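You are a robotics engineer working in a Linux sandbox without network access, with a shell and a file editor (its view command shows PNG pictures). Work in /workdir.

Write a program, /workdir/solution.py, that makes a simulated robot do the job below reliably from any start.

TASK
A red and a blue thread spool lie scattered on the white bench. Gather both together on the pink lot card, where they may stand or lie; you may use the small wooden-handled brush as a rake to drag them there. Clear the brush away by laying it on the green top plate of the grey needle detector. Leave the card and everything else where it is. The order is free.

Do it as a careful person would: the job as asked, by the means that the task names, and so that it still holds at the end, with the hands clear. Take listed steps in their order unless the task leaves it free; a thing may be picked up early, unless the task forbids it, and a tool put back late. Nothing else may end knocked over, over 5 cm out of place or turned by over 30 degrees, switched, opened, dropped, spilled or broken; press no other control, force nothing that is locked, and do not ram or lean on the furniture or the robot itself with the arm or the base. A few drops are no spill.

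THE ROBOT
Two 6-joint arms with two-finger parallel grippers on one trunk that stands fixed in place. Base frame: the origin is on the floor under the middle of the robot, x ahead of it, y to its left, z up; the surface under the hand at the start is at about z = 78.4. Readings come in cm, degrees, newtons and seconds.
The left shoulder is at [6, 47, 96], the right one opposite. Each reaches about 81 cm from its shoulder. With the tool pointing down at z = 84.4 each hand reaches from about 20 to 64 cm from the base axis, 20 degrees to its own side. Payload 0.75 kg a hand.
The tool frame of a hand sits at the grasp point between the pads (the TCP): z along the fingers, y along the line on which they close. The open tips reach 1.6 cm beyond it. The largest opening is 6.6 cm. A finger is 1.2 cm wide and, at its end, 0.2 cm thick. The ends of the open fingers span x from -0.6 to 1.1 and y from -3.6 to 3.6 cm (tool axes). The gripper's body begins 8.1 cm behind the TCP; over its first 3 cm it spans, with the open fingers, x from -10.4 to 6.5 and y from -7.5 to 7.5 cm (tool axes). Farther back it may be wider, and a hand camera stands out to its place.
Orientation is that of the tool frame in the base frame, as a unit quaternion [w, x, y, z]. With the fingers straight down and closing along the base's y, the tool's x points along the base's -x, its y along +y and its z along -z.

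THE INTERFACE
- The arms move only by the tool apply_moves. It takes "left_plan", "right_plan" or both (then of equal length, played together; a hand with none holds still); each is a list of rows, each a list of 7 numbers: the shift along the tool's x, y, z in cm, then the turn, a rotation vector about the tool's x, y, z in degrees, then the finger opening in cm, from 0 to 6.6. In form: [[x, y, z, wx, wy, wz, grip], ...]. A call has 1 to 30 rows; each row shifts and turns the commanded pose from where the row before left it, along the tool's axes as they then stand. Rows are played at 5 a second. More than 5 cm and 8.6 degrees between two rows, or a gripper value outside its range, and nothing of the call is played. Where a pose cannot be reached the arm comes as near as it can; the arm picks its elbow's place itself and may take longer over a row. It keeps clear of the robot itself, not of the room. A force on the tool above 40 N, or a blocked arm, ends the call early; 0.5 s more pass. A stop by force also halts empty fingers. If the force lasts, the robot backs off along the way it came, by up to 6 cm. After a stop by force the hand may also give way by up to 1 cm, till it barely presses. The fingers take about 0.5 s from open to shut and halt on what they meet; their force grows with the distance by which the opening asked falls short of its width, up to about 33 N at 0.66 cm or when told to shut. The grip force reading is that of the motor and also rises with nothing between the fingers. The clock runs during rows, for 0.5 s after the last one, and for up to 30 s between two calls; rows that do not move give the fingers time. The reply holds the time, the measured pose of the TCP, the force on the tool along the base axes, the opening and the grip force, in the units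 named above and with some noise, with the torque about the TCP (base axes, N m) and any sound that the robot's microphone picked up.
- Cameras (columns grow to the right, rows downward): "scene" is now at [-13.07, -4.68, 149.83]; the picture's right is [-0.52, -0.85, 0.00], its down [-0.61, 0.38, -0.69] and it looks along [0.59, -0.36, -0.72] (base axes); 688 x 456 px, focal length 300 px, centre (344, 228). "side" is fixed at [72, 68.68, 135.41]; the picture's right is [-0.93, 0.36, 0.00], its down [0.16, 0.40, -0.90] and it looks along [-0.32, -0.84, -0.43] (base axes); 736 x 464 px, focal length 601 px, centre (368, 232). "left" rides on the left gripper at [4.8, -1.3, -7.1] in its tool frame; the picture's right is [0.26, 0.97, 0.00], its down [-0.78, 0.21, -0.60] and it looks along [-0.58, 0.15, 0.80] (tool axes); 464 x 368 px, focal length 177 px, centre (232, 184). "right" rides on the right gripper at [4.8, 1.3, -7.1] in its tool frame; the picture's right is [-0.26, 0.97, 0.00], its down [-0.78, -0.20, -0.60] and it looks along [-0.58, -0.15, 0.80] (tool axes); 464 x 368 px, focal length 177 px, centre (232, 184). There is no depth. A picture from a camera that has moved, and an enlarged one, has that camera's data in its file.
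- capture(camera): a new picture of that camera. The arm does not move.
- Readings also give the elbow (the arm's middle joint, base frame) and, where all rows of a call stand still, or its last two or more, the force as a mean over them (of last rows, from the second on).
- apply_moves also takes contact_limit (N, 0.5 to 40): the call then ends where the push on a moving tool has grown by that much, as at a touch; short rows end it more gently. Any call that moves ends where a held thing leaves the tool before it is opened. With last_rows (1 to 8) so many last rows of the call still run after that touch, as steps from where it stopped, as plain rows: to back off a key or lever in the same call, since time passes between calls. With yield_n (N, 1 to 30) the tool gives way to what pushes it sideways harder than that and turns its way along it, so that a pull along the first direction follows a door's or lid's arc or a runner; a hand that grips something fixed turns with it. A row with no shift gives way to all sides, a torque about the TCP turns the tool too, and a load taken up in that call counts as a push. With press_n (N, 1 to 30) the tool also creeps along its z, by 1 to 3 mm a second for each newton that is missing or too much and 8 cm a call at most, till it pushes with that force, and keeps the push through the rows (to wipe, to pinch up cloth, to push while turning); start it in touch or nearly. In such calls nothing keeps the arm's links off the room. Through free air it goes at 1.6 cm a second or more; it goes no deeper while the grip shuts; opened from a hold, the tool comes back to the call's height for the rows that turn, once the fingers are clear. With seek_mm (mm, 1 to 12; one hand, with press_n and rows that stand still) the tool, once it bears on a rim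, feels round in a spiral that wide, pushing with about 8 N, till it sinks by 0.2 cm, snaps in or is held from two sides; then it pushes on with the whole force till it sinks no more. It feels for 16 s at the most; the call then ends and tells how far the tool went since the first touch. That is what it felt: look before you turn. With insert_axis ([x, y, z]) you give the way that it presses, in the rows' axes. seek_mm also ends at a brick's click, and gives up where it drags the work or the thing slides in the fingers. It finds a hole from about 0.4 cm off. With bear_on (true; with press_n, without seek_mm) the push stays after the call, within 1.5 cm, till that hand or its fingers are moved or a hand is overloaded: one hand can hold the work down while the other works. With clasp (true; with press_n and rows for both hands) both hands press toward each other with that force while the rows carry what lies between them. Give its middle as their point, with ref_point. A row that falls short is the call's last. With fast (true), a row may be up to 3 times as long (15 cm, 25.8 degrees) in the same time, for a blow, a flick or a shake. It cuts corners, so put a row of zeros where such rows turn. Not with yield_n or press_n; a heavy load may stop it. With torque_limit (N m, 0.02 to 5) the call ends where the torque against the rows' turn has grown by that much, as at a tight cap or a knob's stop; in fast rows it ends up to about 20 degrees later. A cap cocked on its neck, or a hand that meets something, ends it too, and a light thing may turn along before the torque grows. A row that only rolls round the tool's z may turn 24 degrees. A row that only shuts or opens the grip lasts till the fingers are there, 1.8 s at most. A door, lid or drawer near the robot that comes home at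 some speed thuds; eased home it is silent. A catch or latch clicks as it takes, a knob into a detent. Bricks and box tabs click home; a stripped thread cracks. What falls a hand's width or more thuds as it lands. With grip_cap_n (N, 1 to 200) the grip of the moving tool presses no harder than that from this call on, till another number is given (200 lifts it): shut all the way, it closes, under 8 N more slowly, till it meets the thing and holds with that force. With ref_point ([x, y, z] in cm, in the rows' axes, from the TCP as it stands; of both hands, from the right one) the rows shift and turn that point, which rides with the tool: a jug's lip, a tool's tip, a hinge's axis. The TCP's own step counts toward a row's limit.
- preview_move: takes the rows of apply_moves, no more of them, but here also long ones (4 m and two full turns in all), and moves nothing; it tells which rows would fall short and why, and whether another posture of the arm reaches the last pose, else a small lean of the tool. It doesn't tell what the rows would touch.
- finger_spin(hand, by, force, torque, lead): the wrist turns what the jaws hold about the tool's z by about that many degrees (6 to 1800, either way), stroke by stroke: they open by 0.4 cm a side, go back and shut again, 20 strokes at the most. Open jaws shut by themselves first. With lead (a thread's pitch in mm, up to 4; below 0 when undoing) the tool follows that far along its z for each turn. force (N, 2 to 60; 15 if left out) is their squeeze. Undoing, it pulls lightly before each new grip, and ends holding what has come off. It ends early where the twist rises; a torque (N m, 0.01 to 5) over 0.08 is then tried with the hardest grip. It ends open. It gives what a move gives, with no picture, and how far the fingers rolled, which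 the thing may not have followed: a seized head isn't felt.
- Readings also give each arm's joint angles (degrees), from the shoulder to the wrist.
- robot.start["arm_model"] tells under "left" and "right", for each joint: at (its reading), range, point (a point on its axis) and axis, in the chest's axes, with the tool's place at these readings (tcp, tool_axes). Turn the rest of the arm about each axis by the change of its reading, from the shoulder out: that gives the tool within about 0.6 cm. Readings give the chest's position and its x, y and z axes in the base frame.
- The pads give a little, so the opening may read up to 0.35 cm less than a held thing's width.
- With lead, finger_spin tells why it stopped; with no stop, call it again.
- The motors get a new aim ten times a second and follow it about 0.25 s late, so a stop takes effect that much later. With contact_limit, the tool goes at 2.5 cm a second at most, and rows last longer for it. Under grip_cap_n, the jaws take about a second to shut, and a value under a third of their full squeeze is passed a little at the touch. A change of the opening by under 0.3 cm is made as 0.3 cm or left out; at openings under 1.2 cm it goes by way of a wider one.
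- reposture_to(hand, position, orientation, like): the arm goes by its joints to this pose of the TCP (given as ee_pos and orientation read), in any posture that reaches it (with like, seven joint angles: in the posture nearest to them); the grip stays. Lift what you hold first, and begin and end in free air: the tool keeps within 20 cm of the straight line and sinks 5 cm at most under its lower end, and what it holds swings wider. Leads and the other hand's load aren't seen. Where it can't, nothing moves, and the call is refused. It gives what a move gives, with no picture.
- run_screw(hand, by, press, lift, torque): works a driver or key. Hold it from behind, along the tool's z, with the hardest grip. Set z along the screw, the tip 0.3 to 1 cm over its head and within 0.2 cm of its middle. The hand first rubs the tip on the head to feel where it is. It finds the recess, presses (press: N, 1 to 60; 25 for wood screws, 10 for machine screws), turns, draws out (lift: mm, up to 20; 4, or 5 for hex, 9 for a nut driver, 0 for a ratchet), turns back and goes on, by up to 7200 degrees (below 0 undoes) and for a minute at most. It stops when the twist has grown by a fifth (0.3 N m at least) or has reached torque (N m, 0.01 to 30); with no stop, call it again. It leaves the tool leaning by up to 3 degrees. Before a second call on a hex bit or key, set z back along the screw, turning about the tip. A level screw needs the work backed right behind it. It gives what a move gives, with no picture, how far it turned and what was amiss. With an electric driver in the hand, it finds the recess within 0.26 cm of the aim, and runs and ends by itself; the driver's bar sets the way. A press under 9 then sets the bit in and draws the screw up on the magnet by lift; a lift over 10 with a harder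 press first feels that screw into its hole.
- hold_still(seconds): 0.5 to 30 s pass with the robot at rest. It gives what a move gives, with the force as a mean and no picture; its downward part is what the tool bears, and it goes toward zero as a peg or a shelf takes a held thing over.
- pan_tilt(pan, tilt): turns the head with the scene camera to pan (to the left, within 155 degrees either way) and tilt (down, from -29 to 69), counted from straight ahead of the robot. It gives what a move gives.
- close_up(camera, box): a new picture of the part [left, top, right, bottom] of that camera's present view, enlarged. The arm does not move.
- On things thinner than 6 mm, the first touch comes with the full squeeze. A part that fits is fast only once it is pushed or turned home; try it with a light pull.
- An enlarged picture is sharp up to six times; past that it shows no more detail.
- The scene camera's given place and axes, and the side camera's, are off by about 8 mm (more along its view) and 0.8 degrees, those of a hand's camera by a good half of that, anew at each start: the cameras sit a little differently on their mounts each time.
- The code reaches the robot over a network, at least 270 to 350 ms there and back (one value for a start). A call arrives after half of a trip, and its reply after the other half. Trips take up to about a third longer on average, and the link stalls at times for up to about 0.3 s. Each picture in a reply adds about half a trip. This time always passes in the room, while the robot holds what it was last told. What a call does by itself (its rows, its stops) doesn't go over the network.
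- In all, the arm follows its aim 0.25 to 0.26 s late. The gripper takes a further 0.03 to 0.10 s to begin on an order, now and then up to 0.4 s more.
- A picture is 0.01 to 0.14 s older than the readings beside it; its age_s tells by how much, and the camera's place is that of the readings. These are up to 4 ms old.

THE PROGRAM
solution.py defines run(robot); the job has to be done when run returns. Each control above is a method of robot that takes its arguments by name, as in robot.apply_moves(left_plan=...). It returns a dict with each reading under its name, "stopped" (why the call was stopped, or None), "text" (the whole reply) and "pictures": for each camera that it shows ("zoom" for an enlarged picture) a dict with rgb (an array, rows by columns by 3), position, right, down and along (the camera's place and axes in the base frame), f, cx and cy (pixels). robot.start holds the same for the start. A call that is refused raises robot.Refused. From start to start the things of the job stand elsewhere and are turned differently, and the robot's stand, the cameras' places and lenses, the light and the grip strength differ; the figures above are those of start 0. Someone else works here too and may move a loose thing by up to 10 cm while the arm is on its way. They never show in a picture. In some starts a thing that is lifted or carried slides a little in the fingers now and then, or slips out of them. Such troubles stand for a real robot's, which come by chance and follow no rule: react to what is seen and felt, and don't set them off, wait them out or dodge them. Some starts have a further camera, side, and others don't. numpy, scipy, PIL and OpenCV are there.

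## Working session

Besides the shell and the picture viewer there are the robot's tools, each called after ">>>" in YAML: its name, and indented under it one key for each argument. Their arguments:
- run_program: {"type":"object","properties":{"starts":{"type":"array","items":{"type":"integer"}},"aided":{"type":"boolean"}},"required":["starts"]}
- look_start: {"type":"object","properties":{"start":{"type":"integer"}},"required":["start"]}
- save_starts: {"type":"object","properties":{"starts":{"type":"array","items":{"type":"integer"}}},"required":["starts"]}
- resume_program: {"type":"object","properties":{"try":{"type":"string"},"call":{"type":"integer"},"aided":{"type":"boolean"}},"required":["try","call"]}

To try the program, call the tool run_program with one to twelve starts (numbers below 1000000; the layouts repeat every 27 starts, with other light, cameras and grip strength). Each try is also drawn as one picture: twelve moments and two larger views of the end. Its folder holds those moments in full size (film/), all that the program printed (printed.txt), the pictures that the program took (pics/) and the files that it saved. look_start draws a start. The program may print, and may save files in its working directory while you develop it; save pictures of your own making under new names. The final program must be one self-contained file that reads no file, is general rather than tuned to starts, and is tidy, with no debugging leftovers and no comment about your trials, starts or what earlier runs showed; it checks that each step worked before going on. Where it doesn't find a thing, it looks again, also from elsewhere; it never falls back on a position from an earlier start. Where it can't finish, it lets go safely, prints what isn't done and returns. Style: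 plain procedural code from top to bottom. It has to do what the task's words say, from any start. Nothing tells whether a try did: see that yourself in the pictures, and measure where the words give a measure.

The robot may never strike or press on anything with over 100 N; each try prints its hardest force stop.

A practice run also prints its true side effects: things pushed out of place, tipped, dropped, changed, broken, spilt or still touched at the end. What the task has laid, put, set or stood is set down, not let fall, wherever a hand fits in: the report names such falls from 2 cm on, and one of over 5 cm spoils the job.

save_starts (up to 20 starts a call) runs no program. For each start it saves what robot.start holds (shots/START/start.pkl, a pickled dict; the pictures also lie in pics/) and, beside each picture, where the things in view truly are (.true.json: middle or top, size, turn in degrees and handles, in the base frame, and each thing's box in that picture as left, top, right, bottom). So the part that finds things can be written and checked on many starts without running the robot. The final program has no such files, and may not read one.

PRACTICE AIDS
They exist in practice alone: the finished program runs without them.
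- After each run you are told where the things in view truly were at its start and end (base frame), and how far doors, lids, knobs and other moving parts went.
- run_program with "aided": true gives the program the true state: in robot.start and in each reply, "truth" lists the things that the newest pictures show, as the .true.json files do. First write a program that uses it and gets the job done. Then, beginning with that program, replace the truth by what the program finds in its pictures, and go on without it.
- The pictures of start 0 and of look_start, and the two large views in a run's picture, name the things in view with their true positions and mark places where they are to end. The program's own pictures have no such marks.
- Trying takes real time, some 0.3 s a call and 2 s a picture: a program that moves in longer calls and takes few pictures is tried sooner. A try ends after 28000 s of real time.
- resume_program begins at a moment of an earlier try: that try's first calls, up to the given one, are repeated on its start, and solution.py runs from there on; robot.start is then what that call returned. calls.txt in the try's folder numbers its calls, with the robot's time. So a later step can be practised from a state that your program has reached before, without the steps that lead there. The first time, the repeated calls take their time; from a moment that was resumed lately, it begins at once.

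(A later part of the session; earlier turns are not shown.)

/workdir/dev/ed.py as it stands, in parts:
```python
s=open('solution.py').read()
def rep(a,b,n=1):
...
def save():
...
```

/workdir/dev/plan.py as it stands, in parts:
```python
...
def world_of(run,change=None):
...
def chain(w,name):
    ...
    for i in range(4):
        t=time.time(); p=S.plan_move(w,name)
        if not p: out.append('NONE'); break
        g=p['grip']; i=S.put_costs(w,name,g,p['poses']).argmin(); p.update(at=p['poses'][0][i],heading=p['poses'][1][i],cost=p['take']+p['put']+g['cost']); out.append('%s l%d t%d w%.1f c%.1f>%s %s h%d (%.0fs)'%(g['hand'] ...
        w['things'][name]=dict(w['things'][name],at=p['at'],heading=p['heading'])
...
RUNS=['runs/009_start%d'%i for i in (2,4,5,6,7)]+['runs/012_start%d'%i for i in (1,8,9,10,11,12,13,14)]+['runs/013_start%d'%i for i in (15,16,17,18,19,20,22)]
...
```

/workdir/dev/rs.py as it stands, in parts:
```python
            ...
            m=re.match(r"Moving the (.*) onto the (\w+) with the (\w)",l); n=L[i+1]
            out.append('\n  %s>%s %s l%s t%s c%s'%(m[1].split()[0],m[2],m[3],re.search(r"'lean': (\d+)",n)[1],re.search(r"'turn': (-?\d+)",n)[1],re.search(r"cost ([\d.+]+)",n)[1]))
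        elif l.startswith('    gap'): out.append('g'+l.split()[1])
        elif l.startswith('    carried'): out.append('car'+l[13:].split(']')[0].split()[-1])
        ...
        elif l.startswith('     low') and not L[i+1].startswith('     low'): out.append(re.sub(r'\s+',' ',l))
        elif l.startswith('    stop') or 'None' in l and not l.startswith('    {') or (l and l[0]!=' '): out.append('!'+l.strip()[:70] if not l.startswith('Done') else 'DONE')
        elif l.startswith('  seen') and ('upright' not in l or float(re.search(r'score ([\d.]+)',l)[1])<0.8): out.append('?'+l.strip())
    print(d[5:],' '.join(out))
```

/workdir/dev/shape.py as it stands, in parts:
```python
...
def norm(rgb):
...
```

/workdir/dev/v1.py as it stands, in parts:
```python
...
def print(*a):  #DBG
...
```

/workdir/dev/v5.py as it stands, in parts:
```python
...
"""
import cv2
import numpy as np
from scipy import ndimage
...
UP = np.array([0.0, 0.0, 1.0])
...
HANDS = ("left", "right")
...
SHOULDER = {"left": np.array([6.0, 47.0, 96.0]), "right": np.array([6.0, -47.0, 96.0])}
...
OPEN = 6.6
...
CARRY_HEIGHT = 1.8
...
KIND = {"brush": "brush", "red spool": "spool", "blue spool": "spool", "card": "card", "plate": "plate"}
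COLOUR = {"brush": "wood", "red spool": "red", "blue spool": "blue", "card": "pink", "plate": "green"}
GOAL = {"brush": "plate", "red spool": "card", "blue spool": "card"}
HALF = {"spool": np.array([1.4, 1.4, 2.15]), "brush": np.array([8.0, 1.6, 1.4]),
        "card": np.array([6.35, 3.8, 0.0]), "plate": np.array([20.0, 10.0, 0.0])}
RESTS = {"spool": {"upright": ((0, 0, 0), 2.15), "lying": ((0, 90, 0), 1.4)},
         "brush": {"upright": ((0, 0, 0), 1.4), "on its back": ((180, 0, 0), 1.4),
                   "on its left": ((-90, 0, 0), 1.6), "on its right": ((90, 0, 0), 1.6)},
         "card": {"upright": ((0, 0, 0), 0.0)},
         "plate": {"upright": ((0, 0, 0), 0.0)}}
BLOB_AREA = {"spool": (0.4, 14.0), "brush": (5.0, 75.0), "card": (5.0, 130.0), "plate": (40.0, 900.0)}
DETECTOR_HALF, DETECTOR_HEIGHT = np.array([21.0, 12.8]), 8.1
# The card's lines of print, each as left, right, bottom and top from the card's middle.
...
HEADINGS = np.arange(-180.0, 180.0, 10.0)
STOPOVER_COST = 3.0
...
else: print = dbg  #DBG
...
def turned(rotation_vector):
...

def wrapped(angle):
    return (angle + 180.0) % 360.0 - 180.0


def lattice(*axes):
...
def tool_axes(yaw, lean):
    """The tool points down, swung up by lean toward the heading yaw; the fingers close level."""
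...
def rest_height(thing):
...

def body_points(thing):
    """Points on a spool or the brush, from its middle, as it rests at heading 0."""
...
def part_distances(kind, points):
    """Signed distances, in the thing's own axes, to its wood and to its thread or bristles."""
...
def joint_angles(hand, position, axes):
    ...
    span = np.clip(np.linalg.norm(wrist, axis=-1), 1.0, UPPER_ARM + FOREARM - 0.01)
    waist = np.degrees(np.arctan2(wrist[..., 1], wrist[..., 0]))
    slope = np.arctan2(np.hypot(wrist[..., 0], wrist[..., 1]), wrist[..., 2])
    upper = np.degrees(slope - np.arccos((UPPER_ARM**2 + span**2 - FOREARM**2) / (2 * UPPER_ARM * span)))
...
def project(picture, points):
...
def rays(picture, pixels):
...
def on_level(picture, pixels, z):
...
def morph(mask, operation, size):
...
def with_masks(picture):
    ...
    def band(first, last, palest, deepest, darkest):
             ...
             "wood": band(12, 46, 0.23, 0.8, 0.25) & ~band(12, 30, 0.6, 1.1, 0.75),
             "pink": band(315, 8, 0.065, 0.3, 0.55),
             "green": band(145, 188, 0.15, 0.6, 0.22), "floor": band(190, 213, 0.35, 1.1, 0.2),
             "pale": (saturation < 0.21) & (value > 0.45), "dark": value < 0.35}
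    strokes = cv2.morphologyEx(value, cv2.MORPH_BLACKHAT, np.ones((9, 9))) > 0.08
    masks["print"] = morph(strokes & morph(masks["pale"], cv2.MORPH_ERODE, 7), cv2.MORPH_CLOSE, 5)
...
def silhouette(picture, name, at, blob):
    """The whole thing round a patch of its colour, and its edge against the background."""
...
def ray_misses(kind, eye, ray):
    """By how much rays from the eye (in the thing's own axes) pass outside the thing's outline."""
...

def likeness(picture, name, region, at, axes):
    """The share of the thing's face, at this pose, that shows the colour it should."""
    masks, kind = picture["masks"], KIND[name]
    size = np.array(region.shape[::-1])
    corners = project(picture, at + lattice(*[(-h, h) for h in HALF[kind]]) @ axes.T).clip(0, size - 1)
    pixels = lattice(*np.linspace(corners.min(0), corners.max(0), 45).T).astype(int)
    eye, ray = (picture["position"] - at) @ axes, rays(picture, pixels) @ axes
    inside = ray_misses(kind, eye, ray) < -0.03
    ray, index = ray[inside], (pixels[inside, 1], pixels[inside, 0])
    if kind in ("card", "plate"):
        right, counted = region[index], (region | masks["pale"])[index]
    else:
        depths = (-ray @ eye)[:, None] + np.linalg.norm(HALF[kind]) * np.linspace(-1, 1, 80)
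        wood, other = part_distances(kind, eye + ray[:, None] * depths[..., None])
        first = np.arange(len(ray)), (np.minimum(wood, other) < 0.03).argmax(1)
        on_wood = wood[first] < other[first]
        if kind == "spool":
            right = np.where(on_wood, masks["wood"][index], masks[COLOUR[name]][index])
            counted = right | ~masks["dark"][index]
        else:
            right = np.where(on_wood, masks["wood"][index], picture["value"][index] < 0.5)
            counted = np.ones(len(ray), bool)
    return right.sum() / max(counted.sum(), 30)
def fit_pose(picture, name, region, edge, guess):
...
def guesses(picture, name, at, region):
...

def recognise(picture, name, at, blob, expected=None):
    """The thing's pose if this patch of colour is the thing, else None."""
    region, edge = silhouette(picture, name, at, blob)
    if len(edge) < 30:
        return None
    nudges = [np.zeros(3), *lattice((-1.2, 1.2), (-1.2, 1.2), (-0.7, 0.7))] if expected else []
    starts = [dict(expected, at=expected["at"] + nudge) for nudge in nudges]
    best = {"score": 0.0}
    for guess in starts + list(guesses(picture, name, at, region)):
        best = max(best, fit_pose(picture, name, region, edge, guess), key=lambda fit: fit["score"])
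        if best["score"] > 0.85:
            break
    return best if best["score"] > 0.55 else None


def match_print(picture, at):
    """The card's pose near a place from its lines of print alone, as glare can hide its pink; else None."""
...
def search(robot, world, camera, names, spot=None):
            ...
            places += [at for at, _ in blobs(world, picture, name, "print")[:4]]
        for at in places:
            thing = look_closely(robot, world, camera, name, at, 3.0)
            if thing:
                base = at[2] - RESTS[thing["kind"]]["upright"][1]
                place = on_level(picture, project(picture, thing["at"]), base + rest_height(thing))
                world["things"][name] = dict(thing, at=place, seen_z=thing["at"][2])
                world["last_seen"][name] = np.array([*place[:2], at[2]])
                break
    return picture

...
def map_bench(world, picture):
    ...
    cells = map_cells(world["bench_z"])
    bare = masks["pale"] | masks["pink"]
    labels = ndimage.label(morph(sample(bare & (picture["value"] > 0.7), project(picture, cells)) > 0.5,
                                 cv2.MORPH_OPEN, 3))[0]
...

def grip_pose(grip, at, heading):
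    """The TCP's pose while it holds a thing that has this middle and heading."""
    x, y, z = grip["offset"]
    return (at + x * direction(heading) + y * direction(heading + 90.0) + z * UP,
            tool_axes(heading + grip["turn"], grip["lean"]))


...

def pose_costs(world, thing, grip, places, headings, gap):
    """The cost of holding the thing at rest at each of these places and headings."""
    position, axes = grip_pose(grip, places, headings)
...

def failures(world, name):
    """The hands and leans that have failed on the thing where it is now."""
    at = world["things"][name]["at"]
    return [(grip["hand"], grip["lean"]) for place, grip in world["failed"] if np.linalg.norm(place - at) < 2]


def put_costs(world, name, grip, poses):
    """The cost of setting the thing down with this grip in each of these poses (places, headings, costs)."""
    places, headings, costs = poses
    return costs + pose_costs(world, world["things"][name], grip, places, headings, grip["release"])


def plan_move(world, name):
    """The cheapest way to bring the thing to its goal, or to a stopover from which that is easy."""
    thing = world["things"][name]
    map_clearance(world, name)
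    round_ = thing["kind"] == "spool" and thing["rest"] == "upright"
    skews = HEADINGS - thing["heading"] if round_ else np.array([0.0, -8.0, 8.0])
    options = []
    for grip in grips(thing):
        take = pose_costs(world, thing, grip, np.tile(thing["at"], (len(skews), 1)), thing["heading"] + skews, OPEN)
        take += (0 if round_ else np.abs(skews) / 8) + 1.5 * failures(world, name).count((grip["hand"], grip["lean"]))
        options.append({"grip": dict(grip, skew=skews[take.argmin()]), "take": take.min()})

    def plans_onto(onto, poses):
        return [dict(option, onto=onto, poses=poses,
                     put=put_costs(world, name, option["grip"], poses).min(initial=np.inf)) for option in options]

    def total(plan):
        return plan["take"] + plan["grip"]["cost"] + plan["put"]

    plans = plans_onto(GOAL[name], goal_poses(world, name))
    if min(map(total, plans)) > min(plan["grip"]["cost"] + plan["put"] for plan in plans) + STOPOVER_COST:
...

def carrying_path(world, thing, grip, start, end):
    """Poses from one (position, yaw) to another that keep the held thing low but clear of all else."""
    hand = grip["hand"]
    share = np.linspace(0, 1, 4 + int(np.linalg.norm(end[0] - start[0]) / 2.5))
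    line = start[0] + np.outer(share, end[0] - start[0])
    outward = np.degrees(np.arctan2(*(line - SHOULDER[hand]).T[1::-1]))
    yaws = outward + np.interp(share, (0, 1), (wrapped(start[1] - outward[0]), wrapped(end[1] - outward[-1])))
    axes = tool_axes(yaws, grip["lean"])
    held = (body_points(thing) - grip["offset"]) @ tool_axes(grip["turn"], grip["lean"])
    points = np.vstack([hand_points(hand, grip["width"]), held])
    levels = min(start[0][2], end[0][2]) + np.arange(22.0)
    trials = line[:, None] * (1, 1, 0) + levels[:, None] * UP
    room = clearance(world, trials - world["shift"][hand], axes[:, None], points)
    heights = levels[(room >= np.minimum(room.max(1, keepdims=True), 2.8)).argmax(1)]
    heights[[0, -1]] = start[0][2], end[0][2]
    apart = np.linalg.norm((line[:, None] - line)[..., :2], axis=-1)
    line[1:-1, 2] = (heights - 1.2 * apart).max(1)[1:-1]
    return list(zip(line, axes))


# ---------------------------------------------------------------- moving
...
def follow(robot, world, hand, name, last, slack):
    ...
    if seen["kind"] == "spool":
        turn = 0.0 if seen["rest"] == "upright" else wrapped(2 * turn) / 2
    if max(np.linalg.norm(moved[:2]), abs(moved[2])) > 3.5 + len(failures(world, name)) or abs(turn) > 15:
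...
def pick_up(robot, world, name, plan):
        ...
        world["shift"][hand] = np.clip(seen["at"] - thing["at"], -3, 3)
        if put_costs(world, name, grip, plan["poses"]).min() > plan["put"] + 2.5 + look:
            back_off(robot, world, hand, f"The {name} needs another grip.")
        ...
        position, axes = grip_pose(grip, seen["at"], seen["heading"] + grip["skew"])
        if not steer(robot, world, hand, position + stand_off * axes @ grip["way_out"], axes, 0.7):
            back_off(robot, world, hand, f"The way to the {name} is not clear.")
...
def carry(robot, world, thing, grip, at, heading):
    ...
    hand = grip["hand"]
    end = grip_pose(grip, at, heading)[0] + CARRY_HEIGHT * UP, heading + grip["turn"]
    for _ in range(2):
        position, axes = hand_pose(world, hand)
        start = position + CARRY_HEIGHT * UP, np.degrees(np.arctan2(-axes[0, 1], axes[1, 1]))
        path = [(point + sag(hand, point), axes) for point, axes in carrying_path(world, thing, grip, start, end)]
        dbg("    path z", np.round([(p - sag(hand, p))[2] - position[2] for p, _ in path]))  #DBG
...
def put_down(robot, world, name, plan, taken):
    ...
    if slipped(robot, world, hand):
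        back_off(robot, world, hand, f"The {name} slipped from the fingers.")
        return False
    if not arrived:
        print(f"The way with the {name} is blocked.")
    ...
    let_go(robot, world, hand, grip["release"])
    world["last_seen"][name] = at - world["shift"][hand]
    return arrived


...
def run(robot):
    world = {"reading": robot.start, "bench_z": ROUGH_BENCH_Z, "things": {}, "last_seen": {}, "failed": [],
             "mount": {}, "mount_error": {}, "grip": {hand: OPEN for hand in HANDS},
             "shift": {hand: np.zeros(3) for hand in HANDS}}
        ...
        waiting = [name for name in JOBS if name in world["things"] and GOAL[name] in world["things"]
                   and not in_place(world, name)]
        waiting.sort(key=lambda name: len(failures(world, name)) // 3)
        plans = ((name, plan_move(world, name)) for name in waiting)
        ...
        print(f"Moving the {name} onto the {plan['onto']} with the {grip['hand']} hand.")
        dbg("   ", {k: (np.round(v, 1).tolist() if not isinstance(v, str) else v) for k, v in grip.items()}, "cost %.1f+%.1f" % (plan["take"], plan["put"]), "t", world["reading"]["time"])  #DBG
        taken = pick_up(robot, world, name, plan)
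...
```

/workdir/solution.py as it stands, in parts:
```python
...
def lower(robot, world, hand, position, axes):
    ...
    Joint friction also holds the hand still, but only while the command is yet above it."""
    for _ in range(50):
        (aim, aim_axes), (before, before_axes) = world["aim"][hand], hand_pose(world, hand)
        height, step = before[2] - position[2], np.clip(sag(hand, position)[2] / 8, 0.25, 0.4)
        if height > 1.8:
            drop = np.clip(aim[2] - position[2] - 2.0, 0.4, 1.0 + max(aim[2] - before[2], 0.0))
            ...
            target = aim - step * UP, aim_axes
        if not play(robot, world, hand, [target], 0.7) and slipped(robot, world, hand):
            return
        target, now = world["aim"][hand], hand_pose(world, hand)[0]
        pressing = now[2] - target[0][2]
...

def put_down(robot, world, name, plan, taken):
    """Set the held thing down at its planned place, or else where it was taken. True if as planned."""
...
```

View /tmp/m.png

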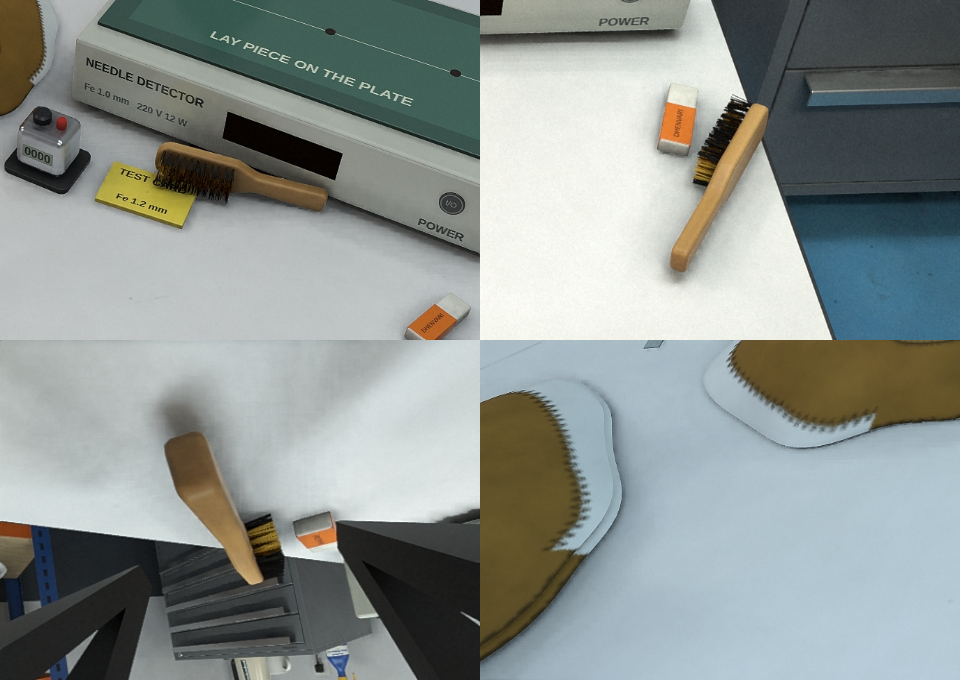

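```bash
cd /workdir && python - <<'E'
import sys; sys.path.insert(0,'dev'); from ed import *
fn('likeness','''
def likeness(picture, name, region, at, axes):
    """The share of the thing's face, at this pose, that shows the colour it should."""
    masks, kind = picture["masks"], KIND[name]
    size = np.array(region.shape[::-1])
    corners = project(picture, at + lattice(*[(-h, h) for h in HALF[kind]]) @ axes.T).clip(0, size - 1)
    pixels = lattice(*np.linspace(corners.min(0), corners.max(0), 45).T).astype(int)
    eye, ray, index = (picture["position"] - at) @ axes, rays(picture, pixels) @ axes, tuple(pixels.T[::-1])
    if kind in ("card", "plate"):
        right = region[index]
        counted = (ray_misses(kind, eye, ray) < -0.03) & (right | masks["pale"][index])
    else:
        depths = (-ray @ eye)[:, None] + np.linalg.norm(HALF[kind]) * np.linspace(-1, 1, 80)
        wood, other = part_distances(kind, eye + ray[:, None] * depths[..., None])
        first = np.arange(len(ray)), (np.minimum(wood, other) < 0.03).argmax(1)
        other_colour = masks["bristles" if kind == "brush" else COLOUR[name]]
        right = np.where(wood[first] < other[first], masks["wood"][index], other_colour[index])
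        counted = np.minimum(wood, other).min(1) < -0.03
        if kind == "spool":
            counted &= right | ~masks["dark"][index]
    return np.sum(right & counted) / max(counted.sum(), 30)
''')
rep('''             "pink": band(315, 8, 0.065, 0.3, 0.55),
''','''             "pink": band(315, 8, 0.065, 0.3, 0.55), "yellow": band(48, 70, 0.35, 1.1, 0.45),
''')
rep('''"dark": value < 0.35}
''','''"dark": value < 0.35,
             "bristles": morph(value < 0.5, cv2.MORPH_CLOSE, 7)}
''')
rep('''    bare = masks["pale"] | masks["pink"]
''','''    bare = masks["pale"] | masks["pink"] | morph(morph(masks["yellow"], cv2.MORPH_OPEN, 3), cv2.MORPH_DILATE, 5)
''')
rep('''        for at in places:
            thing = look_closely(robot, world, camera, name, at, 3.0)
            if thing:
                base = at[2] - RESTS[thing["kind"]]["upright"][1]
                place = on_level(picture, project(picture, thing["at"]), base + rest_height(thing))
                world["things"][name] = dict(thing, at=place, seen_z=thing["at"][2])
                world["last_seen"][name] = np.array([*place[:2], at[2]])
                break
''','''        best_score = 0.0
        for at in places:
            thing = look_closely(robot, world, camera, name, at, 3.0) if best_score < SURE[KIND[name]] else None
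            if thing and thing["score"] > best_score:
                best_score, base = thing["score"], at[2] - RESTS[thing["kind"]]["upright"][1]
                place = on_level(picture, project(picture, thing["at"]), base + rest_height(thing))
                world["things"][name] = dict(thing, at=place, seen_z=thing["at"][2])
                world["last_seen"][name] = np.array([*place[:2], at[2]])
''')
rep('''DETECTOR_HALF, DETECTOR_HEIGHT =''','''SURE = {"spool": 0.8, "brush": 0.85, "card": 0.7, "plate": 0.8}
DETECTOR_HALF, DETECTOR_HEIGHT =''')
save()
E
sed -i 's/abs(r\[.score.\]-o\[.score.\])<0.06/(abs(r["score"]-o["score"])<0.06 or min(r["score"],o["score"])>0.9)/' dev/replay2.py
OMP_NUM_THREADS=1 timeout 570 python dev/replay2.py brush runs/015_start1{08,18,19,09,10,12} runs/013_start{16,17,20} runs/012_start13 | cut -c1-200 | awk '{k=$1; sub(/\/.*/,"",k); k=k $2; if(++n[k]<=4) print}'
```

```text
015_start108/pics/164_zoom.png scene brush old upright [53.94 73.34 78.77] 39 0.72 new upright [53.35 72.69 79.37] 40 0.71 2.9s
015_start108/pics/201_zoom.png scene brush old upright [53.64 72.99 79.07] 40 0.70 new upright [53.93 73.3  78.79] 40 0.70 3.0s
015_start108/pics/334_zoom.png scene brush old upright [53.63 73.03 79.05] 39 0.70 new upright [53.92 73.34 78.76] 39 0.69 2.6s
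015_start108/pics/362_zoom.png scene brush old upright [53.67 73.04 79.06] 39 0.69 new upright [53.96 73.35 78.77] 39 0.69 2.8s
015_start119/pics/042_zoom.png scene brush old on its left [ 39.94 -38.12  79.63] 140 0.95 new on its right [ 39.89 -38.05  79.72] -39 0.95 1.4s
015_start119/pics/051_zoom.png right brush old on its left [ 46.33 -38.19  80.71] 134 0.91 new on its right [ 46.4  -38.28  80.45] -45 0.88 5.4s
015_start119/pics/058_zoom.png scene brush old on its left [ 45.53 -38.93  79.72] 137 0.92 new on its right [ 45.3  -38.69  80.  ] -41 0.90 0.9s
015_start119/pics/074_zoom.png scene brush old on its left [ 45.53 -38.94  79.73] 137 0.90 new on its right [ 45.3  -38.69  79.98] -41 0.90 3.2s
015_start119/pics/090_zoom.png scene brush old on its left [ 45.53 -38.93  79.7 ] 137 0.90 new on its right [ 45.28 -38.68  80.03] -41 0.89 1.1s
015_start119/pics/099_zoom.png right brush old on its right [ 47.14 -37.04  80.6 ] -37 0.57 new None 5.0s
015_start119/pics/209_zoom.png right brush old on its left [ 46.3  -40.08  79.14] -44 0.93 new on its left [ 46.3  -40.08  79.14] -44 0.86 2.5s
015_start119/pics/224_zoom.png right brush old on its left [ 46.09 -39.55  78.98] -44 0.95 new on its left [ 46.09 -39.55  78.98] -44 0.86 2.7s
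013_start20/pics/085_zoom.png right brush old on its back [ 72.48 -46.65  86.61] 179 0.74 new on its back [ 70.78 -46.62  86.71] 179 0.97 0.1s
013_start20/pics/088_zoom.png right brush old None new on its back [ 71.21 -46.78  86.64] 179 0.97 0.1s
013_start20/pics/104_zoom.png right brush old on its back [ 71.48 -46.48  86.9 ] 179 0.77 new on its back [ 70.9  -46.47  86.7 ] 179 0.96 0.2s
013_start20/pics/107_zoom.png right brush old None new on its back [ 71.07 -46.63  86.61] 179 0.97 0.2s
190 looks
```

```bash
cd /workdir && python - <<'E'
import sys; sys.path.insert(0,'dev'); from ed import *
fn('recognise','''
def recognise(picture, name, at, blob, expected=None):
    """The thing's pose if this patch of colour is the thing, else None. An expected pose is tried first."""
    region, edge = silhouette(picture, name, at, blob)
    if len(edge) < 30:
        return None
    nudges = [np.zeros(3), *lattice((-1.2, 1.2), (-1.2, 1.2), (-0.7, 0.7))] if expected else []
    starts = [(dict(expected, at=expected["at"] + nudge), 0.85) for nudge in nudges]
    starts += [(guess, 0.97 if name == "brush" else 0.85) for guess in guesses(picture, name, at, region)]
    best = {"score": 0.0}
    for guess, enough in starts:
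        best = max(best, fit_pose(picture, name, region, edge, guess), key=lambda fit: fit["score"])
        if best["score"] > enough:
            break
    return best if best["score"] > (0.74 if name == "brush" and not expected else 0.55) else None
''')
fn('grips','''
def holds(thing, tight):
    """Where a thing can be held: leans, the tool's yaw, the aim from its middle, its width there and a cost.

    The brush is best held by its head, where it balances; held by the handle, it may swing down."""
    leans = range(0, 51, 10)
    if thing["kind"] == "brush":
        wood = turned(RESTS["brush"][thing["rest"]][0]) @ (0, 0, 0.8)
        head, handle = (2.8, 1.8) if abs(wood[1]) > 0.1 else (3.2, 2.8)
        level = max(wood[2], -0.4)
        if tight:
            spots = (((2.2, 0, level), head, 0.0), ((6.0, 0, level), head, 2.5), ((-2.4, *wood[1:]), handle, 4.0))
            return [((0, 20, 35), turn, *spot) for turn in (0, 180) for spot in spots]
        return [((0, 20, 35, 40, 45, 50), 180, (2.6, 0, level), head, 0.0),
                ((0, 10, 20, 30), 0, (2.2, 0, level), head, 0.3), ((35, 40, 45, 50), 0, (-2.8, *wood[1:]), handle, 8.0)]
    if thing["rest"] == "upright":
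        return [(leans, 0, (0, 0, 0.6), 2.5, 0.0)]
    return [(leans, turn, (0, 0, 0), 2.5, 0.0) for turn in (0, 180)] + [
        (leans, turn, (0, 0, 0), 4.3, 1.0) for turn in (90, -90) if not tight]


def grips(thing, tight=False):
    """The ways to hold a thing, each with the tool's place and axes while the thing has heading 0.

    For tight places the fingers open less, and the hand may also roll to one side."""
    rolls = (0, -15, 15, -30, 30) if tight and not is_round(thing) else (0,)
    for leans, turn, aim, width, cost in holds(thing, tight):
        opening = width + 1.7 if tight else OPEN
        for hand, lean, roll in product(HANDS, leans, rolls):
            axes = turned((roll, 0, 0)) @ tool_axes(turn, lean)
            spare = rest_height(thing) + aim[2] - 0.5 - np.abs(axes[2, :2]) @ (0.5, opening / 2)
            short = np.clip(1.6 + spare / axes[2, 2], 0.0, 1.6)
            if short < 1.5:
                yield {"hand": hand, "style": (hand, lean, roll, turn, aim[0]), "width": width, "opening": opening,
                       "offset": aim - short * axes[:, 2], "axes": axes, "turn": turn,
                       "way_out": -turned((0, min(lean - 18, 0), 0))[:, 2], "release": min(width + 2.6, OPEN),
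                       "cost": cost + abs(lean - 18) / 50 + 0.25 * max(lean - 45, 0) + tight + (roll / 20)**2}
''')
fn('grip_pose','''
def grip_pose(grip, at, heading):
    """The TCP's pose while it holds a thing that has this middle and heading."""
    turn = turned(np.multiply.outer(heading, UP))
    return at + turn @ grip["offset"], turn @ grip["axes"]
''')
rep('''def body_points(thing):''','''def is_round(thing):
    return thing["kind"] == "spool" and thing["rest"] == "upright"


def body_points(thing):''')
rep('''import cv2
''','''from itertools import product

import cv2
''')
fn('failures','''
def failures(world, name):
    """The styles of grip that have failed on the thing where it is now."""
    at = world["things"][name]["at"]
    return [grip["style"] for place, grip in world["failed"] if np.linalg.norm(place - at) < 2]


def ways_to_take(world, name, tight=False):
    """Each grip, turned as suits it best against the thing's heading, with the cost of taking the thing by it."""
    thing = world["things"][name]
    skews = HEADINGS - thing["heading"] if is_round(thing) else np.array([0.0, -8.0, 8.0])
    places = np.tile(thing["at"], (len(skews), 1))
    for grip in grips(thing, tight):
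        take = pose_costs(world, grip, places, thing["heading"] + skews, grip["opening"])
        take += (0 if is_round(thing) else np.abs(skews) / 8) + 1.5 * failures(world, name).count(grip["style"])
        yield {"grip": dict(grip, skew=skews[take.argmin()]), "take": take.min(), "put": 0.0}
''')
fn('put_costs','''
def put_costs(world, grip, poses):
    """The cost of setting a thing down with this grip in each of these poses (places, headings, costs)."""
    places, headings, costs = poses
    return costs + pose_costs(world, grip, places, headings, grip["release"]) if len(costs) else np.array([np.inf])


def total_cost(plan):
    return plan["take"] + plan["grip"]["cost"] + plan["put"]
''')
fn('plan_move','''
def plan_move(world, name):
    """The cheapest way to bring the thing to its goal, or to a stopover from which that is easy."""
    map_clearance(world, name)
    goals = goal_poses(world, name)
    plans = [dict(way, onto=GOAL[name], poses=goals, put=put_costs(world, way["grip"], goals).min())
             for way in ways_to_take(world, name)]
    places, headings, costs = stopover_poses(world, name)
    least = min(total_cost(dict(plan, take=0)) for plan in plans)
    if min(map(total_cost, plans)) > least + STOPOVER_COST and len(places):
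        onward = np.min([total_cost(dict(plan, take=pose_costs(world, plan["grip"], places, headings, OPEN)))
                         for plan in plans], 0)
        if is_round(world["things"][name]):
            onward = np.repeat(onward.reshape(-1, len(HEADINGS)).min(1), len(HEADINGS))
        stops = places, headings, costs + onward + STOPOVER_COST
        for way in sorted([*ways_to_take(world, name), *ways_to_take(world, name, True)], key=total_cost)[:40]:
            plans.append(dict(way, onto="bench", poses=stops, put=put_costs(world, way["grip"], stops).min()))
    plan = min(plans, key=total_cost)
    return plan if np.isfinite(total_cost(plan)) else None
''')
rep("def pose_costs(world, thing, grip,","def pose_costs(world, grip,")
rep('"""The cost of holding the thing at rest','"""The cost of holding a thing at rest')
rep("put_costs(world, name, grip, plan","put_costs(world, grip, plan",3)
fn('carrying_path','''
def carrying_path(world, thing, grip, start, end):
    """Poses from one pose to another that keep the held thing low but clear of all else."""
    hand = grip["hand"]
    share = np.linspace(0, 1, 4 + int(np.linalg.norm(end[0] - start[0]) / 2.5))
    line = start[0] + np.outer(share, end[0] - start[0])
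    outward = heading_of(line - SHOULDER[hand]) - grip["turn"]
    twists = wrapped(heading_of(np.array([start[1], end[1]]) @ grip["axes"][0]) - outward[[0, -1]])
    axes = grip_pose(grip, line, outward + np.interp(share, (0, 1), twists))[1]
    held = (body_points(thing) - grip["offset"]) @ grip["axes"]
    points = np.vstack([hand_points(hand, grip["width"]), held])
    levels = min(start[0][2], end[0][2]) + np.arange(22.0)
    trials = line[:, None] * (1, 1, 0) + levels[:, None] * UP
    room = clearance(world, trials - world["shift"][hand], axes[:, None], points)
    heights = levels[(room >= np.minimum(room.max(1, keepdims=True), 2.8)).argmax(1)]
    heights[[0, -1]] = start[0][2], end[0][2]
    apart = np.linalg.norm((line[:, None] - line)[..., :2], axis=-1)
    line[1:-1, 2] = (heights - 1.2 * apart).max(1)[1:-1]
    return list(zip(line, axes))
''')
rep('''def wrapped(angle):''','''def heading_of(vector):
    return np.degrees(np.arctan2(vector[..., 1], vector[..., 0]))


def wrapped(angle):''')
rep('''    waist = np.degrees(np.arctan2(wrist[..., 1], wrist[..., 0]))
''','''    waist = heading_of(wrist)
''')
rep('''    end = grip_pose(grip, at, heading)[0] + CARRY_HEIGHT * UP, heading + grip["turn"]
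''','''    end = grip_pose(grip, at + CARRY_HEIGHT * UP, heading)
''')
rep('''position + CARRY_HEIGHT * UP, np.degrees(np.arctan2(-axes[0, 1], axes[1, 1]))
''','''position + CARRY_HEIGHT * UP, axes
''')
rep('''        turn = 0.0 if seen["rest"] == "upright" else''','''        turn = 0.0 if is_round(seen) else''')
rep('''        if not steer(robot, world, hand, position + stand_off''','''        if stand_off == 0 and grip["opening"] < OPEN:
            set_fingers(robot, world, hand, grip["opening"])
        if not steer(robot, world, hand, position + stand_off''')
rep('''{k: (np.round(v, 1).tolist() if not isinstance(v, str) else v) for k, v in grip.items()}, ''','''"style", *grip["style"][1:], "o%.1f" % grip["opening"], "skew %d" % grip["skew"], ''')
rep('''        back_off(robot, world, hand, f"The {name} slipped from the fingers.")
''','''        back_off(robot, world, hand, f"The {name} slipped from the fingers.")
        world["fallen"].add(name)
''')
rep('''    world["last_seen"][name] = at - world["shift"][hand]
''','''    world["last_seen"][name] = at - world["shift"][hand]
    world["fallen"].discard(name)
''')
rep('''"mount": {}, "mount_error": {},''','''"fallen": set(), "mount": {}, "mount_error": {},''')
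rep('''                   and not in_place(world, name)]
        waiting''','''                   and (name in world["fallen"] or not in_place(world, name))]
        waiting''')
save()
E
python - <<'E'
s=open('/workdir/dev/plan.py').read()
s=s.replace("S.put_costs(w,name,g,","S.put_costs(w,g,").replace("'%s l%d t%d w%.1f c","'%s o%.1f c").replace("g['hand'][0],g['lean'],g['turn'],g['width']","g['style'],g['opening']")
open('/workdir/dev/plan.py','w').write(s)
s=open('/workdir/dev/rs.py').read()
a=s.index("            out.append('\\n  %s>%s"); b=s.index("\n",a)
s=s[:a]+"            out.append('\\n  %s>%s %s %s c%s'%(m[1].split()[0],m[2],m[3],re.search(r'style (.*) skew',n)[1].replace(' o6.6','').replace(' ',','),re.search(r'cost ([\\d.+]+)',n)[1]))"+s[b:]
s=s.replace("out.append('?'+l.strip())","(lambda t: t in out or out.append(t))('?'+re.sub(r'\\[.*\\] (-?\\d+) score (\\d.\\d).*',r'\\2',l.strip()[5:]))").replace("out.append(re.sub(r'\\s+',' ',l))","out.append('z'+l.split(']')[0].split()[-1]+' F'+l.split(']')[1].split()[0])")
open('/workdir/dev/rs.py','w').write(s)
E
cat > /tmp/t.py <<'E'
import sys; sys.path.insert(0,'dev')
from plan import *
for r in RUNS[:6]: print(r[9:],chain(world_of(r),'brush'))
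w=world_of('runs/015_start118'); w['shift']['left']=np.array([2,0,0.]); w['things']['brush'].update(rest='on its right',at=np.array([61.8,33.8,79.4]),heading=106.); print(chain(w,'brush'))
w=world_of('runs/015_start119'); w['things']['brush'].update(rest='on its right',at=np.array([45.6,-39,79.7]),heading=-41.); print(chain(w,'brush'))
w['things']['red spool'].update(rest='lying',at=w['things']['red spool']['at']-[0,0,.75],heading=0.); print(chain(w,'red spool'))
E
python /tmp/t.py
```

```text
start2 ('right', 40, 0, 180, 2.6) o6.6 c2.7>plate [ 73. -28.] h-160 (0s) | m4.1
start4 ('left', 0, 0, 180, 2.6) o6.6 c8.6>bench [54. 24.] h170 (1s) | ('left', 45, 0, 180, 2.6) o6.6 c4.8>plate [79. 47.] h-180 (0s) | m1.9
start5 ('right', 40, 0, 180, 2.6) o6.6 c6.0>plate [ 77. -36.] h-160 (0s) | m2.4
start6 ('right', 10, 0, 0, 2.2) o6.6 c8.5>bench [ 46. -44.] h-70 (1s) | ('right', 45, 0, 180, 2.6) o6.6 c4.5>plate [ 78. -44.] h-160 (0s) | m2.2
start7 ('right', 40, 0, 180, 2.6) o6.6 c3.6>plate [ 73. -27.] h-140 (0s) | m3.0
start1 ('right', 45, 0, 180, 2.6) o6.6 c7.1>plate [ 75. -27.] h-150 (1s) | m2.6
('left', 20, -15, 180, 2.2) o4.5 c13.1>bench [54. 32.] h140 (0s) | ('left', 45, 0, 180, 2.6) o6.6 c4.9>plate [76. 46.] h160 (0s) | m2.2
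('right', 20, 15, 0, 2.2) o4.5 c10.7>bench [ 46. -28.] h110 (1s) | ('right', 45, 0, 180, 2.6) o6.6 c3.4>plate [ 75. -30.] h-140 (0s) | m4.0
('right', 20, 0, 0, 0) o6.6 c0.7>card [37. -2.] h0 (0s) | m2.4
```

```bash
cd /workdir && python - <<'E'
import sys; sys.path.insert(0,'dev'); from ed import *
fn('put_down','''
def place_on_card(robot, world, hand, place):
    """Where a planned place on the card is by the hand camera."""
    card = world["things"]["card"]
    expected = dict(card, at=card["at"] + world["shift"][hand])
    seen = look_closely(robot, world, hand, "card", expected["at"], 3.0, expected)
    dbg("    sheet", seen and ((seen["at"] - expected["at"]).round(1), round(wrapped(seen["heading"] - card["heading"])), round(seen["score"], 2)))  #DBG
    if not seen or seen["score"] < 0.8 or np.linalg.norm(seen["at"] - expected["at"]) > 3.0:
        seen = expected
    return seen["at"] + turned(wrapped(2 * (seen["heading"] - card["heading"])) / 2 * UP) @ (place - card["at"])


def put_down(robot, world, name, plan, taken):
    """Set the held thing down at the best planned place, or else where it was taken. True if as planned."""
    grip, thing, hand = plan["grip"], world["things"][name], plan["grip"]["hand"]
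    best = put_costs(world, grip, plan["poses"]).argmin()
    place, heading = plan["poses"][0][best], plan["poses"][1][best]
    dbg("    to", place.round(1), heading, "put %.1f" % put_costs(world, grip, plan["poses"]).min())  #DBG
    if plan["onto"] == "plate":
        world["shift"][hand][2] /= 2  # The arm's own share of the error in height changes with its reach.
    at = place + world["shift"][hand]
    arrived = carry(robot, world, thing, grip, at, heading)
    if not slipped(robot, world, hand):
        if not arrived:
            print(f"The way with the {name} is blocked.")
            at, heading = taken
            carry(robot, world, thing, grip, at, heading)
        elif plan["onto"] == "card":
            at = place_on_card(robot, world, hand, place)
        lower(robot, world, hand, *grip_pose(grip, at, heading))
    if slipped(robot, world, hand):
        back_off(robot, world, hand, f"The {name} slipped from the fingers.")
        world["fallen"].add(name)
        return False
    let_go(robot, world, hand, grip["release"])
    world["last_seen"][name] = at - world["shift"][hand]
    world["fallen"].discard(name)
    return arrived
''')
rep('''    for _ in range(50):
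        (aim, aim_axes), (before''','''    for _ in range(50):
        if world["reading"][hand + "_finger_gap"] < 0.5:
            return
        (aim, aim_axes), (before''')
rep('''        if not play(robot, world, hand, [target], 0.7) and slipped(robot, world, hand):
            return
''','''        play(robot, world, hand, [target], 0.7)
''')
save()
E
cp solution.py dev/main.py
cat > dev/drop_harness.py <<'E'


#HARNESS
MAX_ROUNDS = 30
_carry, _survey = carry, survey
_left = {"brush": BRUSH_DROPS, "spool": SPOOL_DROPS}
_rng = []
def survey(robot, world):
    _survey(robot, world)
    for t in robot.capture(camera="scene").get("truth", []):
        if "centre" in t and (t["name"] == "suede brush" and BRUSH_DROPS or t["name"] == "thread spool" and SPOOL_DROPS):
            dbg("    true", t["name"][-5:], t["centre"], t.get("yaw"), t.get("tilt"), "h%.1f" % (t["centre"][2] - world["bench_z"]))
def carry(robot, world, thing, grip, at, heading):
    if not _rng: _rng.append(np.random.default_rng(int(robot.start["pictures"]["scene"]["rgb"].sum())))
    rng, hand, kind = _rng[0], grip["hand"], thing["kind"]
    if _left[kind] <= 0 or kind == "brush" and at[2] < world["bench_z"] + 6:
        return _carry(robot, world, thing, grip, at, heading)
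    _left[kind] -= 1
    position, axes = hand_pose(world, hand)
    path = carrying_path(world, thing, grip, (position + CARRY_HEIGHT * UP, axes), grip_pose(grip, at + CARRY_HEIGHT * UP, heading))
    if kind == "brush":
        d = np.array([inset(p - world["shift"][hand], world["things"]["plate"], DETECTOR_HALF) for p, _ in path])
        k = int(np.abs(d - rng.uniform(-12, 1)).argmin()); dbg("DROP at %.0f" % d[k])
    else:
        k = int(rng.integers(1, len(path) - 1)); dbg("DROP spool")
    path = [(p + sag(hand, p) + EXTRA * (kind == "spool") * UP, a) for p, a in path]
    k = max(k, 1)
    play(robot, world, hand, path[:k])
    class R:
        Refused = robot.Refused; reposture_to = robot.reposture_to
        def apply_moves(**kw):
            for rows in kw.values():
                for r in rows[1:]: r[6] = 6.6
            return robot.apply_moves(**kw)
    play(R, world, hand, path[k:k + 3])
    set_fingers(robot, world, hand, 6.6)
    if kind == "spool": steer(robot, world, hand, hand_pose(world, hand)[0] + 4 * UP)
    return False
E
cat > dev/mk.sh <<'E'
# usage: dev/mk.sh BRUSH SPOOL EXTRA ; without args strips the harness
cd /workdir; python - "$@" <<'P'
import sys
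s=open('solution.py').read().split('\n\n\n#HARNESS')[0].rstrip('\n')+'\n'
if len(sys.argv)>1: s+=open('dev/drop_harness.py').read().replace('BRUSH_DROPS',sys.argv[1]).replace('SPOOL_DROPS',sys.argv[2]).replace('EXTRA',sys.argv[3])
compile(s,'s','exec'); open('solution.py','w').write(s)
P
E
sed -i "s/^        elif l.startswith('    gap')/        elif l.startswith('    true') and 'slipped' in ''.join(L[i-8:i]): out.append(re.sub(r'\\\\s+',' ',l))\n&/" dev/rs.py
sed -i "s/elif l.startswith('    stop') or/elif 'slipped' in l: out.append('SLIP')\n        elif l.startswith('    stop') or/" dev/rs.py
bash dev/mk.sh 4 0 0
```

```text
(no output)
```

>>> run_program:
  starts: [118,7,12,16,21,22]
  aided: true

```text
start 118: the program ran to its end; ended at 434 s after 306 calls; force stops 0; side effects: none; picture: runs/016_start118/film.png
truly, at the start (base frame, cm): thread spool middle [37.9, 72.2, 80.4], turned -167.0 degrees; lot card top [32.4, 33.7, 78.3], turned -104.0 degrees; thread spool middle [35.6, 60.5, 80.4], turned 155.0 degrees; suede brush middle [45.8, 16.7, 79.6], turned 80.0 degrees; detector plate top [80.9, 33.2, 86.3], turned -84.0 degrees; lot card middle [32.4, 33.7, 78.2], turned -101.0 degrees; tied bundle of ten uppers middle [51.8, -84.1, 100.5], turned 6.0 degrees; count key middle [57.6, 50.6, 83.3], slid to -0.0 (shut 0.0, open 0.5); tally counter middle [57.7, 49.8, 80.6], turned -84.0 degrees; detector test card middle [59.8, 40.0, 78.5], turned -78.0 degrees
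truly, at the end (base frame, cm): thread spool middle [33.1, 36.3, 80.4], turned 74.0 degrees; lot card top [32.4, 33.7, 78.3], turned -104.0 degrees; thread spool middle [31.7, 30.9, 80.4], turned 105.0 degrees; suede brush middle [78.7, 47.6, 87.8], turned 180.0 degrees; detector plate top [80.9, 33.2, 86.3], turned -84.0 degrees; lot card middle [32.4, 33.7, 78.2], turned -101.0 degrees; count key middle [57.6, 50.6, 83.3], slid to -0.0 (shut 0.0, open 0.5)
truly, parts that move: count key slides from 0 (shut) to 5 (open) mm: -0 at the start, -0 to -0 on the way, -0 at the end; zero key slides from 0 (shut) to 5 (open) mm: -0 at the start, -0 to -0 on the way, -0 at the end; detector power key slides from 0 (shut) to 2 (open) mm: -0 at the start, -0 to -0 on the way, -0 at the end

start 7: the program ran to its end; ended at 559 s after 384 calls; force stops 1, the hardest at 41 N; side effects: none; picture: runs/016_start7/film.png
truly, at the start (base frame, cm): thread spool middle [35.0, 2.5, 79.9], turned -158.0 degrees; lot card top [41.1, -18.4, 77.8], turned -88.0 degrees; thread spool middle [33.1, 19.0, 79.9], turned -48.0 degrees; suede brush middle [38.9, -34.4, 79.2], turned 166.0 degrees; detector plate top [75.0, -16.1, 85.9], turned -89.0 degrees; lot card middle [41.1, -18.4, 77.8], turned -85.0 degrees; count key middle [53.4, 3.4, 82.9], slid to -0.0 (shut 0.0, open 0.5); zero key middle [53.4, 1.4, 82.9], slid to -0.0 (shut 0.0, open 0.5); eraser middle [53.6, -34.9, 78.3], turned -19.0 degrees; detector power key middle [62.5, -32.3, 82.7], slid to -0.0 (shut 0.0, open 0.2); tally counter middle [53.4, 2.6, 80.2], turned -89.0 degrees; detector test card middle [54.6, -7.4, 78.0], turned -83.0 degrees; single boot upper from beside the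 counter middle [59.3, 18.3, 84.4]; needle detector middle [74.2, -16.1, 81.9], turned -89.0 degrees; single boot upper from before the crate middle [58.4, 38.0, 84.4]
truly, at the end (base frame, cm): thread spool middle [41.0, -20.5, 80.0], turned -138.0 degrees; lot card top [40.9, -18.1, 77.8], turned -87.0 degrees; thread spool middle [40.6, -14.6, 80.0], turned -118.0 degrees; suede brush middle [73.8, -25.9, 87.6], turned -141.0 degrees; detector plate top [75.0, -16.1, 85.9], turned -89.0 degrees; single boot upper from before the crate middle [58.4, 38.0, 84.4]
truly, parts that move: count key slides from 0 (shut) to 5 (open) mm: -0 at the start, -0 to -0 on the way, -0 at the end; zero key slides from 0 (shut) to 5 (open) mm: -0 at the start, -0 to -0 on the way, -0 at the end; detector power key slides from 0 (shut) to 2 (open) mm: -0 at the start, -0 to -0 on the way, -0 at the end

start 12: the program ran to its end; ended at 795 s after 572 calls; force stops 4, the hardest at 40 N; side effects: none; picture: runs/016_start12/film.png
truly, at the start (base frame, cm): thread spool middle [46.0, 14.4, 79.2], turned 118.0 degrees; lot card top [31.5, -8.2, 77.1], turned 161.0 degrees; thread spool middle [37.3, 1.9, 79.2], turned -95.0 degrees; suede brush middle [47.5, -29.6, 78.4], turned 149.0 degrees; detector plate top [74.9, -20.5, 85.2], turned -92.0 degrees; lot card middle [31.5, -8.2, 77.1], turned 164.0 degrees; count key middle [54.2, -0.1, 82.2], slid to -0.0 (shut 0.0, open 0.5); zero key middle [54.1, -2.1, 82.2], slid to -0.0 (shut 0.0, open 0.5); tally counter middle [54.1, -0.9, 79.4], turned -92.0 degrees; detector test card middle [54.9, -11.0, 77.3], turned -86.0 degrees; single boot upper from beside the counter middle [60.7,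 14.5, 83.7]; eraser middle [52.6, -38.4, 77.6], turned -22.0 degrees; detector power key middle [61.7, -36.2, 82.0], slid to -0.0 (shut 0.0, open 0.2)
truly, at the end (base frame, cm): thread spool middle [34.3, -9.5, 79.2], turned 159.0 degrees; lot card top [31.6, -8.0, 77.1], turned 161.0 degrees; thread spool middle [28.7, -7.5, 79.2], turned -87.0 degrees; suede brush middle [75.4, -31.2, 86.6], turned -148.0 degrees; detector plate top [74.9, -20.5, 85.2], turned -92.0 degrees
truly, parts that move: count key slides from 0 (shut) to 5 (open) mm: -0 at the start, -0 to -0 on the way, -0 at the end; zero key slides from 0 (shut) to 5 (open) mm: -0 at the start, -0 to -0 on the way, -0 at the end; detector power key slides from 0 (shut) to 2 (open) mm: -0 at the start, -0 to -0 on the way, -0 at the end

start 16: the program ran to its end; ended at 1135 s after 845 calls; force stops 3, the hardest at 52 N; side effects: none; picture: runs/016_start16/film.png
truly, at the start (base frame, cm): thread spool middle [43.1, 70.6, 79.2], turned -23.0 degrees; lot card top [45.0, 43.9, 77.1], turned 67.0 degrees; thread spool middle [33.9, 48.9, 79.2], turned 49.0 degrees; suede brush middle [43.0, 17.2, 78.5], turned 75.0 degrees; detector plate top [78.1, 26.7, 85.2], turned -80.0 degrees; eraser middle [59.1, 9.1, 77.6], turned -14.0 degrees; lot card middle [45.0, 43.9, 77.1], turned 70.0 degrees; count key middle [55.6, 47.3, 82.2], slid to -0.0 (shut 0.0, open 0.5); detector power key middle [68.2, 8.8, 82.0], slid to -0.0 (shut 0.0, open 0.2)
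truly, at the end (base frame, cm): thread spool middle [43.8, 41.8, 79.3], turned 18.0 degrees; lot card top [45.0, 43.9, 77.1], turned 67.0 degrees; thread spool middle [45.6, 46.8, 79.3], turned 9.0 degrees; suede brush middle [51.6, 23.3, 78.7], turned 135.0 degrees; detector plate top [78.1, 26.7, 85.2], turned -80.0 degrees; lot card middle [45.0, 43.9, 77.1], turned 70.0 degrees; zero key middle [55.8, 45.3, 82.2], slid to -0.0 (shut 0.0, open 0.5); count key middle [55.6, 47.3, 82.2], slid to -0.0 (shut 0.0, open 0.5)
truly, parts that move: count key slides from 0 (shut) to 5 (open) mm: -0 at the start, -0 to -0 on the way, -0 at the end; detector power key slides from 0 (shut) to 2 (open) mm: -0 at the start, -0 to -0 on the way, -0 at the end; zero key slides from 0 (shut) to 5 (open) mm: -0 at the start, -0 to -0 on the way, -0 at the end

start 21: the program ran to its end; ended at 417 s after 280 calls; force stops 0; side effects: suede brush on the floor; suede brush was dropped, not set down; picture: runs/016_start21/film.png
truly, at the start (base frame, cm): thread spool middle [43.6, 19.1, 79.5], turned -42.0 degrees; lot card top [39.2, -3.4, 77.4], turned 86.0 degrees; thread spool middle [29.5, 10.4, 79.5], turned -23.0 degrees; suede brush middle [41.8, -38.6, 78.7], turned -75.0 degrees; detector plate top [77.6, -18.7, 85.4], turned -88.0 degrees; lot card middle [39.2, -3.4, 77.3], turned 89.0 degrees; count key middle [55.7, 0.4, 82.4], slid to -0.0 (shut 0.0, open 0.5); zero key middle [55.7, -1.6, 82.4], slid to -0.0 (shut 0.0, open 0.5); detector test card middle [57.0, -10.4, 77.6], turned -82.0 degrees; eraser middle [56.4, -37.9, 77.9], turned -18.0 degrees; tally counter middle [55.7, -0.4, 79.7], turned -88.0 degrees; detector power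 key middle [65.4, -35.1, 82.2], slid to -0.0 (shut 0.0, open 0.2); single boot upper from beside the counter middle [61.4, 15.4, 84.0]
truly, at the end (base frame, cm): thread spool middle [39.0, -1.7, 79.5], turned -60.0 degrees; lot card top [39.2, -3.4, 77.4], turned 86.0 degrees; thread spool middle [39.1, -5.8, 79.5], turned -45.0 degrees; suede brush middle [99.7, -96.2, 0.9], turned 134.0 degrees; detector plate top [77.6, -18.7, 85.4], turned -88.0 degrees
truly, parts that move: count key slides from 0 (shut) to 5 (open) mm: -0 at the start, -0 to -0 on the way, -0 at the end; zero key slides from 0 (shut) to 5 (open) mm: -0 at the start, -0 to -0 on the way, -0 at the end; detector power key slides from 0 (shut) to 2 (open) mm: -0 at the start, -0 to -0 on the way, -0 at the end

start 22: the program ran to its end; ended at 167 s after 132 calls; force stops 0; side effects: suede brush was dropped, not set down; suede brush was let fall 10 cm into its place; picture: runs/016_start22/film.png
truly, at the start (base frame, cm): thread spool middle [58.2, -11.1, 79.7], turned -150.0 degrees; lot card top [48.2, -20.5, 77.6], turned 59.0 degrees; thread spool middle [68.2, -18.4, 79.7], turned -123.0 degrees; suede brush middle [52.7, -44.6, 78.9], turned -177.0 degrees; detector plate top [78.2, -57.4, 85.7], turned -130.0 degrees; lot card middle [48.2, -20.5, 77.5], turned 62.0 degrees; eraser middle [49.6, -57.6, 78.1], turned -60.0 degrees
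truly, at the end (base frame, cm): thread spool middle [47.3, -23.1, 79.7], turned -101.0 degrees; lot card top [48.2, -20.4, 77.6], turned 59.0 degrees; thread spool middle [49.4, -18.3, 79.7], turned -134.0 degrees; suede brush middle [61.1, -54.1, 78.9], turned -127.0 degrees; detector plate top [78.2, -57.4, 85.7], turned -130.0 degrees
truly, parts that move: detector power key slides from 0 (shut) to 2 (open) mm: -0 at the start, -0 to -0 on the way, -0 at the end; count key slides from 0 (shut) to 5 (open) mm: -0 at the start, -0 to -0 on the way, -0 at the end; zero key slides from 0 (shut) to 5 (open) mm: -0 at the start, -0 to -0 on the way, -0 at the end
```

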